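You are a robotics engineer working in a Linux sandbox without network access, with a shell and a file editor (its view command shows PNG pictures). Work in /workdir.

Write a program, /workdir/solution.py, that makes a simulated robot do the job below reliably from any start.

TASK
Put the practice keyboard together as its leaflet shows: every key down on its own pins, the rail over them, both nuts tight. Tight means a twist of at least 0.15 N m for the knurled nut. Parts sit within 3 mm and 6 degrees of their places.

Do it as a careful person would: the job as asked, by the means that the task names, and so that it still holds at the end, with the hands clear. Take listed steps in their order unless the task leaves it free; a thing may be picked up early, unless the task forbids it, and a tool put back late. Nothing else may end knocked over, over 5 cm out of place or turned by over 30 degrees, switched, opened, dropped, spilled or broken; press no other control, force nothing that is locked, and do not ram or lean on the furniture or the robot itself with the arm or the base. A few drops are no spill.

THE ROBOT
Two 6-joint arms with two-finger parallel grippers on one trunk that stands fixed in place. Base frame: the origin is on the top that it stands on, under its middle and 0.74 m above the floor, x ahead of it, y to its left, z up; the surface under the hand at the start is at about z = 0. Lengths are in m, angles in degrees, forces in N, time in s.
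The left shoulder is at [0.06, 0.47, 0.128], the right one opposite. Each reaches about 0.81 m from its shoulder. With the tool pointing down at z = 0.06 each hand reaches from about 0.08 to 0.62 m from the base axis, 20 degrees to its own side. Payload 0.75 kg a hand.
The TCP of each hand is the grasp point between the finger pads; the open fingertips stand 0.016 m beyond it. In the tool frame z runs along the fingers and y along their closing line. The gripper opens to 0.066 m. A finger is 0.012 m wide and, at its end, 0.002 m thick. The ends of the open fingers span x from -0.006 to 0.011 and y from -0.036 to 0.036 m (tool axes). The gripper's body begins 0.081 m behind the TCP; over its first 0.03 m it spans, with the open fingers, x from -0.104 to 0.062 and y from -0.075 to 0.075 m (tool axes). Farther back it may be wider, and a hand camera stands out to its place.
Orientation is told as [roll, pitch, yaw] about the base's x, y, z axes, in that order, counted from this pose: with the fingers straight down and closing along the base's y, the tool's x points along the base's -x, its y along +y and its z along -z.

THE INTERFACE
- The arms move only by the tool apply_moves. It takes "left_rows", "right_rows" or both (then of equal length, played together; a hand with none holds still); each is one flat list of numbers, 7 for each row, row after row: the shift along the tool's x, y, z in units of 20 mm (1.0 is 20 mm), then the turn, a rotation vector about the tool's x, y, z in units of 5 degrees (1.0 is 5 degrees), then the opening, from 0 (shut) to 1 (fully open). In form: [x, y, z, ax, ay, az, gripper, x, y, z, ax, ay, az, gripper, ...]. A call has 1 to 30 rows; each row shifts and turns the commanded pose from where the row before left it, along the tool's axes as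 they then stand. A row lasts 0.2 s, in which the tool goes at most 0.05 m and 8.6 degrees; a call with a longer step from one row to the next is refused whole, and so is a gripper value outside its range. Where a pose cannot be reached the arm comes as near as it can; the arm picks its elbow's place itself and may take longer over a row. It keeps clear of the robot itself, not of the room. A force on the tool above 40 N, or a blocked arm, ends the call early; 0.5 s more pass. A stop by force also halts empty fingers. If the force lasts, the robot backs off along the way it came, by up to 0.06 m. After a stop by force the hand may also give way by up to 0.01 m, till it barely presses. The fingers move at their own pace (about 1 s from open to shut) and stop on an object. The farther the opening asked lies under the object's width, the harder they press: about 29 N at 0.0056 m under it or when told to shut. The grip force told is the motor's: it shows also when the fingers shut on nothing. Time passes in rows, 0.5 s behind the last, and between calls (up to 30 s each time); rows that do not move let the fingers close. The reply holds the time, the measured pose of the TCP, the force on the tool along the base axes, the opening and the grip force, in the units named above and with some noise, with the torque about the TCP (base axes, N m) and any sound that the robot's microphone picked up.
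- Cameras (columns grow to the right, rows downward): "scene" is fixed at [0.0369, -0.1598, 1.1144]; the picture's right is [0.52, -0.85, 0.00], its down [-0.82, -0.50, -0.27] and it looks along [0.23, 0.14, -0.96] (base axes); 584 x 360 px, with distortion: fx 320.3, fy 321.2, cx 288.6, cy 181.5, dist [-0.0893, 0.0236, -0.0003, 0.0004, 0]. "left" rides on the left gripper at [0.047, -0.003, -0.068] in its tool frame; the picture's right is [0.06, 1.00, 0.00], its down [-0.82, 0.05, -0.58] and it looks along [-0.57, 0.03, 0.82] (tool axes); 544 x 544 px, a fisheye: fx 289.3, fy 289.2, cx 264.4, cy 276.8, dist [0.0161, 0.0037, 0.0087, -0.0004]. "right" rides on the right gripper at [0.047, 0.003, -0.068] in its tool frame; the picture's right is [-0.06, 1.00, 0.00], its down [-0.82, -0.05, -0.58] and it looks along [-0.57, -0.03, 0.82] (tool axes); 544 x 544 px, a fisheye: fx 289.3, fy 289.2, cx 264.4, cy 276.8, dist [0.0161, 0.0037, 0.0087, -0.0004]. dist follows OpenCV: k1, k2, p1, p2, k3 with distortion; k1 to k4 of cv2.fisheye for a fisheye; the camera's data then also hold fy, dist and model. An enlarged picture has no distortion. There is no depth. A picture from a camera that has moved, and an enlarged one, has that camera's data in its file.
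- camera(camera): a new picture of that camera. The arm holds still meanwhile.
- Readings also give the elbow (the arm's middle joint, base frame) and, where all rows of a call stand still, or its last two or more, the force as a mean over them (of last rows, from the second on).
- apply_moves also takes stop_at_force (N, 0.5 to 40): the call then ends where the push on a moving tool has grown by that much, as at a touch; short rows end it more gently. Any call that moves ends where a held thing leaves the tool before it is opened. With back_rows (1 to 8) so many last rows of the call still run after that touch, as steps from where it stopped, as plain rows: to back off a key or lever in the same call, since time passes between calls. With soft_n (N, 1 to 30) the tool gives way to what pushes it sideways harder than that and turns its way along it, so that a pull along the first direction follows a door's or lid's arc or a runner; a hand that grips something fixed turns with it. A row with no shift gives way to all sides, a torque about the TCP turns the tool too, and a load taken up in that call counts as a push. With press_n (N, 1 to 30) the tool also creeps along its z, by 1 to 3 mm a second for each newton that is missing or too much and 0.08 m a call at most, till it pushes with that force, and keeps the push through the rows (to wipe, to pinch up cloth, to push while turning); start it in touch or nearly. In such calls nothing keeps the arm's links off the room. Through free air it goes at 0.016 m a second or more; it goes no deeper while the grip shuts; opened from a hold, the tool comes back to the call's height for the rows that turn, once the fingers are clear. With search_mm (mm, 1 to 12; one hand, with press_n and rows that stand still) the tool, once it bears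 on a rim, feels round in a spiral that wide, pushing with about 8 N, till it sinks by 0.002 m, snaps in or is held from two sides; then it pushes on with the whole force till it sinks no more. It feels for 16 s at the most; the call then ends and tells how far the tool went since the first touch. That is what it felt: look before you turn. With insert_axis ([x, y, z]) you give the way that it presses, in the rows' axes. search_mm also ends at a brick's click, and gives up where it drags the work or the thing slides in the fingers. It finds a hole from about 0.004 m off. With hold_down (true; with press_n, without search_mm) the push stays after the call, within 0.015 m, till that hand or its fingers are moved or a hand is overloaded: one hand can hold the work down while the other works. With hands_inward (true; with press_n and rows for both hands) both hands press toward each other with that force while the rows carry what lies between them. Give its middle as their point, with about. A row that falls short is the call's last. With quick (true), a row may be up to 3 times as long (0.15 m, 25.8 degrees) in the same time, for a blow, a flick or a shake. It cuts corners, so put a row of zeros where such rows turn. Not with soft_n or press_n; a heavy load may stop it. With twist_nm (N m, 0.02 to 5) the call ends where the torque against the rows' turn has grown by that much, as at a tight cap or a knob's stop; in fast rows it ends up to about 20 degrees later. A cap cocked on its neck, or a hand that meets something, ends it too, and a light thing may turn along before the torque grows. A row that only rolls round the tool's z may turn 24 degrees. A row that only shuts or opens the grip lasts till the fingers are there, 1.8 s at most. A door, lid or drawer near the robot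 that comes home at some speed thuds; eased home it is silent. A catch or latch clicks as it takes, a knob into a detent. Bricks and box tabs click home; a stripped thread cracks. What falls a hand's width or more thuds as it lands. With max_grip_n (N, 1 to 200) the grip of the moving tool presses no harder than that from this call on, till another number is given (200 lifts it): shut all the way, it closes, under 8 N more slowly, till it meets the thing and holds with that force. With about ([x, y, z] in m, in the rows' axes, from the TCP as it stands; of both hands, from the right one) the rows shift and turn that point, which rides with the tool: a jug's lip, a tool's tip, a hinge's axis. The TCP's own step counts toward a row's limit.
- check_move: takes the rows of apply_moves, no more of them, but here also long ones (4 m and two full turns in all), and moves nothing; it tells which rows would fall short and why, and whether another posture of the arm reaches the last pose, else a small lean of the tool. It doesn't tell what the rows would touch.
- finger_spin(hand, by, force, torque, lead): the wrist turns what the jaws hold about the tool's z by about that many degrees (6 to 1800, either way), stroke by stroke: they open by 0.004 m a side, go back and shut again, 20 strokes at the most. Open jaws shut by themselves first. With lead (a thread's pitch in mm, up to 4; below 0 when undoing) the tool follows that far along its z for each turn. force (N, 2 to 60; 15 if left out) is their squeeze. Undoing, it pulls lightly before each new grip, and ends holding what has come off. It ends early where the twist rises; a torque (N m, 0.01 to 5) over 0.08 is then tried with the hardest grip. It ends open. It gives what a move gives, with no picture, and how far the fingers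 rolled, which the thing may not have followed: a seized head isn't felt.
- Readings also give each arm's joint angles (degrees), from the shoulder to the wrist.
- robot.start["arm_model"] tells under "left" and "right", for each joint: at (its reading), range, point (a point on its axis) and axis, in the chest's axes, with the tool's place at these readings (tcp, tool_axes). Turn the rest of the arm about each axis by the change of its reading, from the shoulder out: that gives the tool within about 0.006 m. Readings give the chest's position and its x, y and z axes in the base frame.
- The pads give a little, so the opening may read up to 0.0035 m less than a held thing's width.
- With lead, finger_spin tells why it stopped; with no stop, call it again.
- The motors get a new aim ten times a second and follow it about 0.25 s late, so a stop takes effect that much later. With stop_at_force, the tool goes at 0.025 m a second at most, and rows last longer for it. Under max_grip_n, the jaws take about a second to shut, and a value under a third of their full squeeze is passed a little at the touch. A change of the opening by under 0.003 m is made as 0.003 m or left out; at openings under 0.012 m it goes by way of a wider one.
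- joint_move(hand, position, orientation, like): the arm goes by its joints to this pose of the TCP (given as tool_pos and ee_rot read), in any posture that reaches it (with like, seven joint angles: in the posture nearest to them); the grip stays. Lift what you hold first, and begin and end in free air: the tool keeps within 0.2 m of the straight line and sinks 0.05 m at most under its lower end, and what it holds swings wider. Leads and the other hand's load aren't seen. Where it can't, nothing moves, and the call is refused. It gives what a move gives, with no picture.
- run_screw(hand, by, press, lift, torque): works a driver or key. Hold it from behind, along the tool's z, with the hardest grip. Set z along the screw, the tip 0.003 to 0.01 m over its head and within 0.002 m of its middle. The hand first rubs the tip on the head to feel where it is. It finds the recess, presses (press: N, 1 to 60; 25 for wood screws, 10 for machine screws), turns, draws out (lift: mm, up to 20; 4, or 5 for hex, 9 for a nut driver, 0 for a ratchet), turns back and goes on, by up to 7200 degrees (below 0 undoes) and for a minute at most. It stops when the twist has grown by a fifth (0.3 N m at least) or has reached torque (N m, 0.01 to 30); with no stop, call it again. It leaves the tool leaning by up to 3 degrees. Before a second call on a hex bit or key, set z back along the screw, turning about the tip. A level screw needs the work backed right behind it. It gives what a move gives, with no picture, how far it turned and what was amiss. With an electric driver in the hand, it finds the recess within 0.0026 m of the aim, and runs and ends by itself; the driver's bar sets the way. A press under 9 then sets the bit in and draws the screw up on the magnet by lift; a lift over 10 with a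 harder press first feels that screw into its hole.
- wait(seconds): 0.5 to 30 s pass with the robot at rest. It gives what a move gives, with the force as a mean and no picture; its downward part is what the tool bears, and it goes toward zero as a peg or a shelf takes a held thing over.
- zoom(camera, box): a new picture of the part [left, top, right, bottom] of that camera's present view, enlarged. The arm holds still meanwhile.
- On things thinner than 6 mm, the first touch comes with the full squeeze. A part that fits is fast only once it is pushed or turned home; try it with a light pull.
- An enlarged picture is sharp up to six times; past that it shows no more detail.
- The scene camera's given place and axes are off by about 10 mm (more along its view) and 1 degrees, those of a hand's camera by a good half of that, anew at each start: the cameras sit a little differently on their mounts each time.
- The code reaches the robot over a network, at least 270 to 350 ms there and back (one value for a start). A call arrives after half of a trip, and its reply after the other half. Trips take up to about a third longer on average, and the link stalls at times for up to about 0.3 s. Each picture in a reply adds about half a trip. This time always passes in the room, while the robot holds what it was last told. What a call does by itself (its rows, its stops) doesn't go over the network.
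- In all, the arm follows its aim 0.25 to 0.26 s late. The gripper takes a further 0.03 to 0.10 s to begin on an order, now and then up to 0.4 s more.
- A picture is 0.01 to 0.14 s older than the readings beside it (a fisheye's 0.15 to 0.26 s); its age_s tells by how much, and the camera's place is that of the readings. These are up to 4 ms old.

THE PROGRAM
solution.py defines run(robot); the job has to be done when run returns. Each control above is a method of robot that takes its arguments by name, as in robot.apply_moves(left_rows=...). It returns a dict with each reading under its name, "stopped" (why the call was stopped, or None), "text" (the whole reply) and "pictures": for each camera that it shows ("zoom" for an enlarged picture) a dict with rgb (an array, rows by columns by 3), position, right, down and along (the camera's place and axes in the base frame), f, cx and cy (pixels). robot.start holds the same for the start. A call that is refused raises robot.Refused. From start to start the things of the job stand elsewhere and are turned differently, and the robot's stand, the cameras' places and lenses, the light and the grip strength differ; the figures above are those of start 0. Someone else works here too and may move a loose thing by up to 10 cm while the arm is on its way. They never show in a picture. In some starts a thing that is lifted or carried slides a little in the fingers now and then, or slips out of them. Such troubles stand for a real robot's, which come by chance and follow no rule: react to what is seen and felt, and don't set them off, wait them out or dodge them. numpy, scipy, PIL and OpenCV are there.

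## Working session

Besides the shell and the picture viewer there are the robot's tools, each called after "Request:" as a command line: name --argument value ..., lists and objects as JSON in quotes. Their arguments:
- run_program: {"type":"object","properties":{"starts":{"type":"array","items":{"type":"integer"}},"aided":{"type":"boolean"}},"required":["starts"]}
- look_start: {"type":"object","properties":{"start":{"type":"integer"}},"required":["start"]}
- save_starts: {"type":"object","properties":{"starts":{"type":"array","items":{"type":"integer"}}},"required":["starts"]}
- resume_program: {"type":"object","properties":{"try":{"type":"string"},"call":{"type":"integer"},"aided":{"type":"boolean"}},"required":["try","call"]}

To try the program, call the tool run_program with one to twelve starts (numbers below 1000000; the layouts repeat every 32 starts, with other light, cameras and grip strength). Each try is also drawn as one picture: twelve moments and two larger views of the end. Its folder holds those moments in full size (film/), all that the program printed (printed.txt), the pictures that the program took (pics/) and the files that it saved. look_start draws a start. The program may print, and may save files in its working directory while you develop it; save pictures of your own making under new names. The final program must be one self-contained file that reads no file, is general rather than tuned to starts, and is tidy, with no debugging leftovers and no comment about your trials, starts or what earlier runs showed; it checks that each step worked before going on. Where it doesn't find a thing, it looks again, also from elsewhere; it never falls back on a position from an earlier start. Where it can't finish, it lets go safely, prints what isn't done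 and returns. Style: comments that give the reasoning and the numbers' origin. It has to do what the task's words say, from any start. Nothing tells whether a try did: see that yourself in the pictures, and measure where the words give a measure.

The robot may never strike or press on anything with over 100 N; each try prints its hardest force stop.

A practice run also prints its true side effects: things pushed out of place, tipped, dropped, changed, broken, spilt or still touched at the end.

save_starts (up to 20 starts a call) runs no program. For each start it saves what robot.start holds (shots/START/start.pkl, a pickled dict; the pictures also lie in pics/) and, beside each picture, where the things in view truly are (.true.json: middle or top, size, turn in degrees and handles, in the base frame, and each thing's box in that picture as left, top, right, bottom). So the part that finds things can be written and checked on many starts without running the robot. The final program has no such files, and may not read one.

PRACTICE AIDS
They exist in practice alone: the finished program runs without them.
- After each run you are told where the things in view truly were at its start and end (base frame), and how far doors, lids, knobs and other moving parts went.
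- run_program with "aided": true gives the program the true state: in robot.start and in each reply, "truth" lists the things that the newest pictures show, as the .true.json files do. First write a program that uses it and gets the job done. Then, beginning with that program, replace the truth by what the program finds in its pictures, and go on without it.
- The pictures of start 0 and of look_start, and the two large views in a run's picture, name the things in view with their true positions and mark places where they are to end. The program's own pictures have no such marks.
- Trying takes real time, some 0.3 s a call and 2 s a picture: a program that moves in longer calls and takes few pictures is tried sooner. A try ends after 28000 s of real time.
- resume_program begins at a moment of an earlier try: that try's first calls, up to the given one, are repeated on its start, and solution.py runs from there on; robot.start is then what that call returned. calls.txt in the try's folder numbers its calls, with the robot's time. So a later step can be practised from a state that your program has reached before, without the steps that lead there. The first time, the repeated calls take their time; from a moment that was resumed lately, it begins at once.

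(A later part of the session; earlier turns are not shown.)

```bash
cd /workdir; sed -n 1501,2020p solution.py
```

```text
    def pick(self):
        self.seize()
        self.arm.lift(45)
        self.look()

    def seize(self):
        table, arm, part, grasp = self.table, self.arm, self.part, self.grasp
        table.park(table.other(arm))
        arm.opening = WIDE

        def approach(height):
            """The hand comes down within the slit between its fingers."""
            T = part.pose @ grasp.pose
            return shift(*height * ([0, 0, 1] - T[2, 1] * T[:3, 1])) @ T

        # Only its ends tell where the rail is along its length. Both of them show from 40 mm toward the camera's side,
        # and a leaning hand has to go farther.
        overviews = [raised(approach(75) @ shift(aside)) for aside in (40 + 1.5 * grasp.lean, 40)]
        both_ends = [T for T in overviews if part.kind == 'rail' and reachable(arm, T)]
        table.travel(arm, both_ends[0] if both_ends else approach(75))
        # Two parallel edges give any key about 0.45 where another one lies, and a round knob passes for 0.8 of a nut.
        least = 0.3 if part.fresh else {'nut': 0.8, 'rail': 0.35}.get(part.kind, 0.52)
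        quality = table.sight(view := arm.look(), part, *(4, 4) if part.fresh else (8, 8), least)
        if part.kind in NOTES:
            table.confirm(view, part)
        arm.opening, part.fresh = grasp.opening, False
        arm.go(approach(24), 20)
        table.sight(arm.look(), part, 3, 0.5 if both_ends else 3, quality * (0.4 if part.kind == 'rail' else 0.65))
        arm.settle(approach(20), 1.5 if part.kind == 'nut' or grasp.opening < grasp.width + 2 * GAP else 3)
        arm.go(approach(0), 7)
        self.close()

    def drag(self):
        """Lifted by an end, the rail would swing down. It is drawn nearer instead, if there is room. True if it was."""
        arm, part, grasp = self.arm, self.part, self.grasp
        if part.kind != 'rail' or abs(grasp.y) <= 60 or (way := self.table.leeway(arm, part, grasp)) < 60:
            return False
        self.seize()
        step = shift(*np.sign(grasp.y) * way * part.pose[:2, 1])
        T, pose = step @ arm.tool, step @ part.pose
        arm.lift(8)
        arm.go(shift(z=8) @ T, 12)
        arm.go(T, 7)
        self.release(5)
        part.pose = pose
        return True

    def look(self):
        """Finds the part's pose in the hand, where it may have slid along the pads or pivoted between them."""
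        def credit(found):
            _, quality, _, count = found
            if found is fits[0]:
                # Glare on the rail or a nut can pass for an edge, so a pivot has to fit those about twice as well.
                return quality + 0.04 if part.kind in KEYS else 1.8 * quality
            # A pose that has only a few edge points in view may find them all by chance.
            return quality * (quality > 0.5 and count > 50)

        part, view = self.part, self.arm.look()
        if self.arm.width < 5:
            raise Trouble('it slipped out')
        spread = {'nut': [1.5, 1.5, 1.5, 0.2, 0.2, 0.1],
                  'rail': [1, 0.3, 0.7, 3, 0.5, 0.5]}.get(part.kind, [1, 1, 0.8, 3, 0.5, 0.5])
        rounds, fits = [(0,), (-10, 10), (-20, 20, -32, 32)], []
        if self.view:
            pose = tracked(self.view, view, self.pose)
            rounds, self.pose = ([], self.pose) if pose is None else ([(0,)], pose)
            # Over the other keys a sharp's tail has no outline to tell its tilt by.
            spread[3] = 0.7 if part.kind == 'sharp' else 3
        part.pose = view.tool @ self.pose
        for pivots in rounds:
            fits += [fit([view], part.shape, view.tool @ pivoted(pivot) @ self.pose, spread, self.table.scene(part),
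                         (6, 2.5, 1.2), moved(inv(self.pose), [0, 0, TIP / 2])) for pivot in pivots]
            T, quality, *_ = max(fits, key=credit)
            if quality > 0.25:
                part.pose = T
            if quality > (0.85 if len(fits) == 1 else 0.5):
                break
        self.pose = inv(view.tool) @ part.pose
        self.view = view if part.kind in KEYS and self.grasp.fine else None
        return view

    def carry(self, pose):
        self.table.travel(self.arm, pose @ inv(self.pose), moved(self.pose, self.part.shape.points[::10]))

    def release(self, room):
        self.part.pose, self.pose = self.arm.tool @ self.pose, None
        self.arm.grip(self.grasp.width + 2 * room)
        self.arm.lift(50)

    def straightened(self):
        """A part that has pivoted far in the fingers is laid down as if it hadn't. The table then turns it back."""
        planned = self.grasp.lifted.pose
        return inv(planned) if abs(gap(planned, inv(self.pose))[4]) > 8 else self.pose

    def best_place(self):
        """A free place near the bed where the part is easy both to lay down and to take up again."""
        table, part, grasp = self.table, self.part, self.grasp.lifted
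        lie = part.shape.lie(grasp.lie)
        places = ranked((cost + norm((T - table.bed)[:2, 3]) / 100 + table.effort(self.arm, part, T @ lie, grasp),
                         T @ lie) for cost, T in table.free_places(part)
                        if all(norm(T[:2, 3] - place) > 100 for place in self.tried))
        if not places:
            raise Trouble('there is no room to lay it down')
        takes = list(product(table.arms, grasps(part.kind, grasp.lie)[:2]))
        return min(places[:150], key=lambda place: place[0] + min(table.effort(arm, part, place[1], again)
                                                                  for arm, again in takes))[1]

    def lay_down(self, pose=None):
        """Lays the part down, at the best free place unless one is given."""
        arm, part = self.arm, self.part
        pose = self.best_place() if pose is None else pose
        self.tried.append(pose[:2, 3])
        self.carry(shift(z=25) @ pose @ inv(self.straightened()) @ self.pose)
        self.look()
        self.pose = self.straightened()
        arm.go(pose @ inv(self.pose), 7)
        self.release(5)
        part.pose = part.at_rest()

    def hand_over(self, pose, second):
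        """Has the other hand take the part in the air with a second grasp, and go on with it."""
        table, part, giver, taker = self.table, self.part, self.arm, self.table.other(self.arm)
        self.carry(pose)
        self.look()
        taker.opening = second.width + 4 * GAP
        table.travel(taker, part.pose @ second.pose @ shift(z=-70))
        for back, spread in ((30, 6), (0, 2)):
            view = taker.look()
            T, quality, *_ = fit([view], part.shape, part.pose, (spread, spread, 2, 1, 1, 1),
                                 table.scene(part) + [(fingers(giver.width), giver.tool)], (8, 3, 1.2))
            # Against the light it may hardly show. The giver's reckoning is then good to 5 mm, which will do.
            if quality > 0.4:
                part.pose = T
            taker.go(part.pose @ second.pose @ shift(z=-back), 10)
        taken = Hold(table, taker, part, second)
        try:
            taken.close()
        except Trouble:
            taker.grip(second.width + 4 * GAP)
            taker.go(taker.tool @ shift(z=-70))
            raise
        self.arm, self.grasp, self.pose, self.view = taker, second, taken.pose, None
        giver.grip(giver.width + 4 * GAP)
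        giver.go(giver.tool @ shift(z=-70), 15)
        table.park(giver)
        self.look()

    def above(self, height, x=0., y=0.):
        """The tool's pose that has the part so high over its aim on the bed."""
        return self.bed @ shift(x, y, height) @ self.aim @ inv(self.pose)

    def place(self, tool=None):
        """Where the part is, counted from its aim."""
        return (inv(self.bed) @ (self.arm.tool if tool is None else tool) @ self.pose)[:3, 3] - self.aim[:3, 3]

    def fit_on(self, seat):
        """Lowers the part over its pins or studs, steering by pictures that show both it and the bed."""
        table, arm, part, above = self.table, self.arm, self.part, self.above
        key, nut = part.kind in KEYS, part.kind == 'nut'
        entry = (PIN_TOP if key else STUD_TOP) - seat[2, 3]
        # Below the first height, and within that tilt, the part is surely on. It is let go at the second height.
        # The F and the high C slide down the last stretch by themselves, as the fingers don't fit beside them.
        deep, tilt, lowest = {'rail': (11, 6, 0), 'nut': (10.5, 15, 5), 'green': (15, 7, 9),
                              'pink': (15, 7, 9)}.get(part.kind, (15, 7, 1))
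        # A sharp goes in nose first, so the gap between its neighbours lines it up before its tail gets there.
        self.bed, self.aim = table.bed, seat @ turn('x', 2 * (part.kind == 'sharp'))
        # From a little in front, the part hides less of the bed.
        overview = shift(*-25 * self.bed[:3, 1]) @ raised(above(0))
        self.carry((overview if reachable(arm, overview) else raised(above(0))) @ self.pose)
        self.bed, binds = table.sight_bed(self.look()), False
        for attempt in range(6):
            if not reachable(arm, above(0)) or abs(gap(self.grasp.pose, inv(self.pose))[4]) > (5 if nut else 15):
                raise Trouble('it has turned too far in the fingers')
            if not binds:
                arm.go(above(entry + 7), 15, arm.line(arm.q, raised(above(0))) * (attempt == 0))
                self.bed = table.sight_bed(self.look(), self.bed)
                # A nut goes the rest of the way by the shoulder alone, and so on a slant.
                arm.settle(arm.true_tool(arm.joints_for(above(entry)) + 6 * arm.rise(), arm.errors) if nut
                           else above(entry + 6))
                if not nut:
                    arm.go(above(max(lowest, entry - (12 if key else 6))), 4, free=False)
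            if binds or part.kind == 'rail':
                self.rub(entry, deep - 2, 2 if key else 7)
            if nut and self.peck(entry, 0.3 + 0.08 * attempt):
                # A first turn makes the thread take before the fingers let go.
                stud = moved(self.bed, seat[:3, 3])
                with suppress(Trouble):
                    arm.trace([shift(*stud) @ T for T in table.stroke(arm, stud, self.grasp.pose)] or [arm.tool])
                # Tipped over beside the stud, it touches the pads with its rim only, and they close by 2.5 mm more.
                if arm.width < NUT_WIDTH - 2.2:
                    raise Trouble('it has tipped in the fingers')
            self.bed = table.sight_bed(self.look(), self.bed)
            off = gap(self.bed @ self.aim, part.pose)
            level = (self.bed @ self.aim)[:3, 2] @ part.pose[:3, 2] > np.cos(tilt * RAD)
            if level and off[2] < deep and np.hypot(*off[:2]) < 6:
                break
            binds = key and level and off[2] < entry - 2 and not binds
            if not binds:
                arm.lift(entry + 10 - self.place()[2], 5)
        else:
            raise Trouble('it does not go on')
        if not nut:
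            arm.go(above(lowest, *(0, 0) if key else self.place()[:2]), 4, free=False)
        self.release(3 if key else 6)

    def rub(self, entry, deep, most):
        """Presses the part lightly on the pins or studs and moves it in widening circles until it is so deep."""
        arm, centre, level, circles = self.arm, np.zeros(2), entry, 0
        # The rail's place is least well known along its length.
        stretch = (1.6, 0.7) if self.part.kind == 'rail' else 1
        while circles < most and (place := self.place())[2] > deep:
            if place[2] < level - 2.5:
                centre, level, circles = place[:2], place[2], 0
                arm.go(self.above(max(level - 7, 0), *centre), 3, free=False)
            else:
                # Holes are 1.6 mm wider than the studs, so circles that are closer than that can't miss them.
                angles = 2 * np.pi * (circles + np.arange(1, 13) / 12)
                radii = 1.2 + 0.8 * angles / (2 * np.pi)
                points = centre + np.c_[radii * np.cos(angles), radii * np.sin(angles)] * stretch
                height = max(min(place[2], entry) - 5, 0)
                arm.follow([arm.joints_for(self.above(height, *point)) for point in points], free=False)
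                circles += 1

    def peck(self, entry, spacing):
        """Dabs a nut on the stud at points along a spiral. True once it has sunk in.

        Its hole takes the stud only within 0.5 mm, which is finer than the arm can aim, and rubbing would drag the bed.
        The shoulder, being about level with the stud, does the up and down alone, so the other joints don't slip.
        """
        arm, rise = self.arm, self.arm.rise()
        # Asked to go so much deeper than it can, the arm presses with some 12 N: 6 mm at 380 mm from the shoulder,
        # and less where it is folded and so stiffer. Much more would tip the nut in the fingers.
        give = np.clip(6 / (380 * RAD * rise[1])**2, 2.5, 6)
        for n in range(16):
            # Steps of the golden angle spread the points evenly.
            aim = spacing * np.sqrt(n) * np.array([np.cos(2.4 * n), np.sin(2.4 * n)])
            level = arm.q + (entry - self.place()[2]) * rise
            place = self.place(arm.true_tool(level, arm.errors))[:2]
            touch = level + arm.joints_for(self.above(entry, *aim)) - arm.joints_for(self.above(entry, *place))
            arm.follow([touch + h * rise for h in (4, 4, 1, -give / 3, -give / 1.5, -give)], free=False)
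            # For as long as the nut follows, it is led on down to where its thread begins.
            asked = entry - give
            while asked > entry - 10 and (height := self.place()[2]) < asked + 0.6 * give:
                step = asked - max(height - give, entry - 11)
                arm.play([arm.command - share * step * rise for share in (0.35, 0.7, 1)])
                asked -= step
            if self.place()[2] < entry - 4.5:
                return True
        return False

    def prod(self, seat, beyond):
        """A key on its balance pin may ride on its front pin. Shut fingertips push its front just beyond its place."""
        arm, kind, seat = self.arm, self.part.kind, self.table.bed @ seat
        x, y, top, half = (0, -48, EBONY, 5) if kind == 'sharp' else (ASIDE[kind], -90, IVORY, 11.2)
        side = np.sign(moved(inv(seat) @ self.part.pose, [0, y, 0])[0])

        def beside(room, height=0):
            # Where they meet the key's edge, the shut fingers are 9 mm thick.
            tips = np.array([x + side * (half + 4.5 + room), y, top - 1 + height])
            return seat @ shift(*tips - moved(self.grasp.pose, [0, 0, TIP])) @ self.grasp.pose

        arm.opening = 0
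        arm.go(beside(7, 25))
        arm.settle(beside(7, 20), 2)
        arm.go(beside(7), 7)
        arm.go(beside(-beyond), 1.5, free=False)
        arm.go(beside(5, 25), 7)
        arm.opening = self.grasp.opening
        arm.go(seat @ shift(z=50) @ self.grasp.pose)


# ---------------------------------------------------------------- the job

# The leaflet's order, each step with the poses in the bed's frame that will do.
STEPS = ([(note, [shift(PIN_X[note], PIN_Y, KEY_SEAT)]) for note in NOTES]
         + [('sharp', [shift(x, PIN_Y, KEY_SEAT)]) for x in SHARP_X]
         + [('rail', [flat(0, STUD_Y, yaw, POST_TOP) for yaw in (90, -90)])]
         + [('nut', [flat(x, STUD_Y, yaw, POST_TOP + 12) for yaw in range(0, 360, 30)]) for x in (-STUD_X, STUD_X)])
TIGHT = 0.21        # N m as read: the 0.15 asked for, 0.03 for the wrist's friction and 0.03 for noise


class Job(Lookout):

    def __init__(self, robot):
        super().__init__([Arm(robot, side) for side in SIGN], [kind for kind, _ in STEPS])
        self.hold = None        # the move under way
        self.troubles = 0

    def install(self, kind, seats):
        """Gets a part of this kind to one of the seats, and a nut tight."""
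        limit = self.troubles + 7
        for _ in range(16):
            try:
                if self.hold:
                    self.recover()
                if self.advance(kind, seats):
                    return
            except (Trouble, self.arms[0].robot.Refused) as trouble:
                print(f'{kind}: {trouble}')
                self.troubles += 1
                if self.troubles == limit:
                    break
        raise Trouble('too many tries')

    def advance(self, kind, seats):
        """Makes the next move toward a step. True if the step is done."""
        def candidates():
            return [part for part in self.loose() if part.kind == kind]

        if not candidates():
            self.search(views := self.survey(LANES[(self.troubles + 1) % 2]))
            self.hunt(views, np.array([200, 0, 0]), 750)
        if not candidates():
            raise Trouble('it is not to be found')
        for part in candidates():
            seat = min(seats, key=lambda seat: abs(gap(self.bed @ seat, part.pose)[5]))
            if self.sits(part, self.bed @ seat):
                if kind == 'nut':
                    self.tighten(part, seat)
                part.seat, part.pose = seat, self.bed @ seat
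                return True
        # What has fallen on the bed is in the way, so it comes first.
        parts = [part for part in self.loose() if self.on_bed(part)] or candidates()
        routes = ranked((*self.route(part, seats), part) for part in parts
                        if part.kind == kind and roll_of(part.pose) == 0)
        if not routes:
            self.set_free(parts[0])
            return False
        _, arm, grasp, seat, lay_by, part = routes[0]
        self.hold = Hold(self, arm, part, grasp)
        if not self.hold.drag():
            self.hold.pick()
            if seat is None:
                self.hold.lay_down(lay_by)
            else:
                self.put_on(arm, part, grasp, seat)
        self.hold = None
        return False

    def put_on(self, arm, part, grasp, seat):
        """Fits what the hand holds to the bed, and sees to it that it sits."""
        if part.kind == 'nut':
            # A nut fits any way round, so the hand comes as it should stand for its first turn.
            stud = moved(self.bed, seat[:3, 3])
            for T in self.stroke(arm, stud, grasp.pose)[:1]:
                seat = inv(self.bed) @ shift(*stud) @ T @ inv(grasp.pose)
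        self.hold.fit_on(seat)
        pushes = [0.5, 2, 3.5]
        while not self.check(arm, part, seat):
            if not (pushes and self.on_pin(part)):
                raise Trouble('it does not sit right')
            self.hold.prod(seat, pushes.pop(0))

    def sits(self, part, pose):
        """Height tells best: what is off its pins or studs lies higher. A nut that is only started stands 8 higher."""
        off = gap(pose, part.pose)
        if part.kind == 'nut':
            return np.hypot(*off[:2]) < 4.5 and abs(off[2] - 3) < 8
        front = moved(inv(pose) @ part.pose, [0, -80, 0])[2] if part.kind in NOTES else 0
        return abs(off[:3]).max() < 4.5 and max(off[2], front) < 3 and abs(off[3:]).max() < 2.5

    def check(self, arm, part, seat):
        """Sees where a part that was let go has come to rest on the bed. True if it sits."""
        view = arm.look()
        part.pose = self.bed @ seat @ shift(z=5 * (part.kind == 'nut'))
        bed = self.sight_bed(view)
        guess = bed @ inv(self.bed) @ part.pose
        T, quality, *_ = fit([view], part.shape, guess, SEATED, self.scene(part), (4, 2, 1.2))
        part.pose = self.bed @ inv(bed) @ T
        if not (slot_filled([view], T) if part.kind == 'sharp' else quality > 0.35):
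            raise Trouble('it does not show in its place')
        return self.sits(part, self.bed @ seat)

    def set_free(self, part):
        """Lays a part at a free place, a quarter turn nearer to upright. If it is hemmed in, a neighbour goes first."""
        apart = ranked((other.shape.distance(moved(inv(other.pose), part.spine())).min(), other)
                       for other in self.loose() if other is not part)
        options = ((other, self.takes(other)) for other in [part] + [other for room, other in apart if room < 35])
        chosen, takes = next((option for option in options if option[1]), (None, None))
        if chosen is None:
            part.pose = None
            raise Trouble('no hand gets to it')
        meetings = ((arm, grasp, self.meeting(arm, chosen, grasp)) for _, arm, grasp in takes
                    if grasp.lie and chosen.kind != 'nut')
        arm, grasp, meeting = next((found for found in meetings if found[2]), (*takes[0][1:], None))
        self.hold = Hold(self, arm, chosen, grasp)
        if not self.hold.drag():
            self.hold.pick()
            if meeting:
                self.hold.hand_over(*meeting)
            self.hold.lay_down()
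        self.hold = None
        if grasp.lie:
            # Which end and which face is which may have been mistaken while it lay tipped.
            place, chosen.pose = moved(chosen.pose, chosen.shape.middle), None
            self.review(place, self.troubles)

    def let_go(self):
        """Lays down what the hand still has, and takes the hand out of the way."""
        arm, part = self.hold.arm, self.hold.part
        arm.play([arm.command])
        if self.hold.pose is not None and arm.width > 5:
            self.park(self.other(arm))
            arm.lift(max(10, CARRY - arm.tool[2, 3]))
            view = self.hold.look()
            if norm((arm.tool - self.bed)[:2, 3]) < 180:
                with suppress(Trouble):     # what went wrong may have shifted the bed
                    self.find_bed(view, self.other(arm))
            self.hold.lay_down()
        else:
            if self.hold.pose is not None:
                part.pose = self.hold.pose = None
            arm.grip(min(WIDE, max(arm.opening, arm.width + 8)))
            arm.lift(max(10, CARRY - arm.tool[2, 3]))

    def recover(self):
        """Frees the hand, and looks at where the part is or was lost. If it isn't there, it may be on the bed."""
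        part = self.hold.part
        self.let_go()
        place = self.hold.arm.tool[:3, 3] if part.pose is None else moved(part.pose, part.shape.middle)
        self.hold = None
        views = self.review(place, self.troubles)
        if part.pose is None:
            self.review(self.bed[:3, 3], self.troubles + 100, views)

    def tighten(self, part, seat):
        """Screws a nut down, stroke by stroke, until it has twice stood a twist of more than is asked for."""
        def over(T, height=0):
            return shift(*moved(self.bed, seat[:3, 3] + (0, 0, height))) @ T

        # The fingertips stay 7 mm above the rail, where they have the nut both at its highest and at its lowest.
        leaning = [(pitch, tool_pose((0, 0, 7), 0, pitch) @ shift(z=-TIP)) for pitch in (0, -10, 10, -20, 20, -30, 30)]
        ways = [(len(turns) / (10 + abs(pitch)), arm, turns) for arm in self.arms for pitch, pose in leaning
                if len(turns := self.stroke(arm, over(np.eye(4))[:3, 3], pose)) > 3]
        if not ways:
            raise Trouble('no hand can turn it')
        _, arm, turns = max(ways, key=lambda way: way[0])
        self.hold = Hold(self, arm, part, None)
        self.park(self.other(arm))
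        # While it settles, the hand backs off sideways by up to 10 mm.
        arm.opening = opening = NUT_WIDTH + 24
        self.travel(arm, over(turns[0], 25))
        resists, proofs, misses = False, [], 0
        # The thread has six turns; twice that, and some more grips for the tightening, must do.
        for _ in range(4400 // (7 * len(turns)) + 10):
            self.sight_bed(arm.look())
            if (arm.tool - over(turns[0]))[2, 3] > 10:
                arm.settle(over(turns[0], 20), 2)
                arm.go(over(turns[0]), 7)
            arm.settle(over(turns[0]), 1.5)
            if (high := (arm.tool - over(turns[0]))[2, 3]) > 1.5:
                arm.trace([over(turns[0], height) for height in (high, high / 2, 0)])
            arm.grip(0)
            try:
                if arm.width < 20:
                    misses += 1
                elif resists:
                    twist = self.twist(arm)
                    # Fingertips that have sunk onto the rail would resist as well, so then it proves nothing.
                    if twist > TIGHT and (arm.tool - over(turns[0]))[2, 3] > -4:
                        proofs.append(twist)
                    resists = twist > 0.12
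                else:
                    arm.trace([over(T) for T in turns], twist_nm=0.12)
            except Trouble:
                resists = True
            arm.grip(opening)
            if len(proofs) == 2:
                arm.lift(50)
                if not self.check(arm, part, seat):
                    raise Trouble('it does not sit right')
                print(f'A nut is tight; it stood {proofs[0]:.2f} and {proofs[1]:.2f} N m.')
                self.hold = None
                return
            if misses == 3:
                break
            if arm.adrift:
                arm.lift(25)
            now = np.argmin([norm(gap(over(T), arm.tool)[3:]) for T in turns])
            # The hand sinks a little as it turns back, so it does that higher up, clear of the rail.
            arm.trace([over(turns[now])] + [over(T, 7) for T in turns[now::-3] + turns[:1]])
            arm.anchor()
        raise Trouble('it does not come tight')

    def twist(self, arm):
        """Rolls the wrist on in small steps. Returns the most that the nut stood over three of them, in N m.

        Once it is tight the pads roll over its knurls, and the twist swells and fades every 30 degrees.
        """
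        readings, best, start = [0., 0.], 0., arm.tool[:3, 3]
        for _ in range(20):
            arm.play([arm.command + [0, 0, 0, 0, 0, 2]])
            readings.append(-np.dot(arm.reply[arm.side + '_ft_torque'], arm.tool[:3, 2]))
            best = max(best, np.mean(readings[-3:]))
            # Twice what is asked for is plenty. A hand that has been pushed aside has lost its hold.
            if best > 0.3 or norm(arm.tool[:3, 3] - start) > 4:
                break
        return best


def run(robot):
    job, done = Job(robot), 0
    try:
        job.prepare()
        for kind, seats in STEPS:
            job.install(kind, seats)
            done += 1
        print('The keyboard is together and both nuts are tight.')
    except (Trouble, robot.Refused) as trouble:
        print(f'Stopped: {trouble}. Not done:', ', '.join(kind for kind, _ in STEPS[done:]))
    for _ in range(3):
        try:
            if job.hold:
                job.let_go()
                job.hold = None
            for arm in job.arms:
                job.park(arm)
            return
        except (Trouble, robot.Refused) as trouble:
            print(f'While taking the hands away: {trouble}')
```

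```bash
cd /workdir; cp solution.py dev/final_038.py; cp -r src dev/src_038
```

```text
(no output)
```

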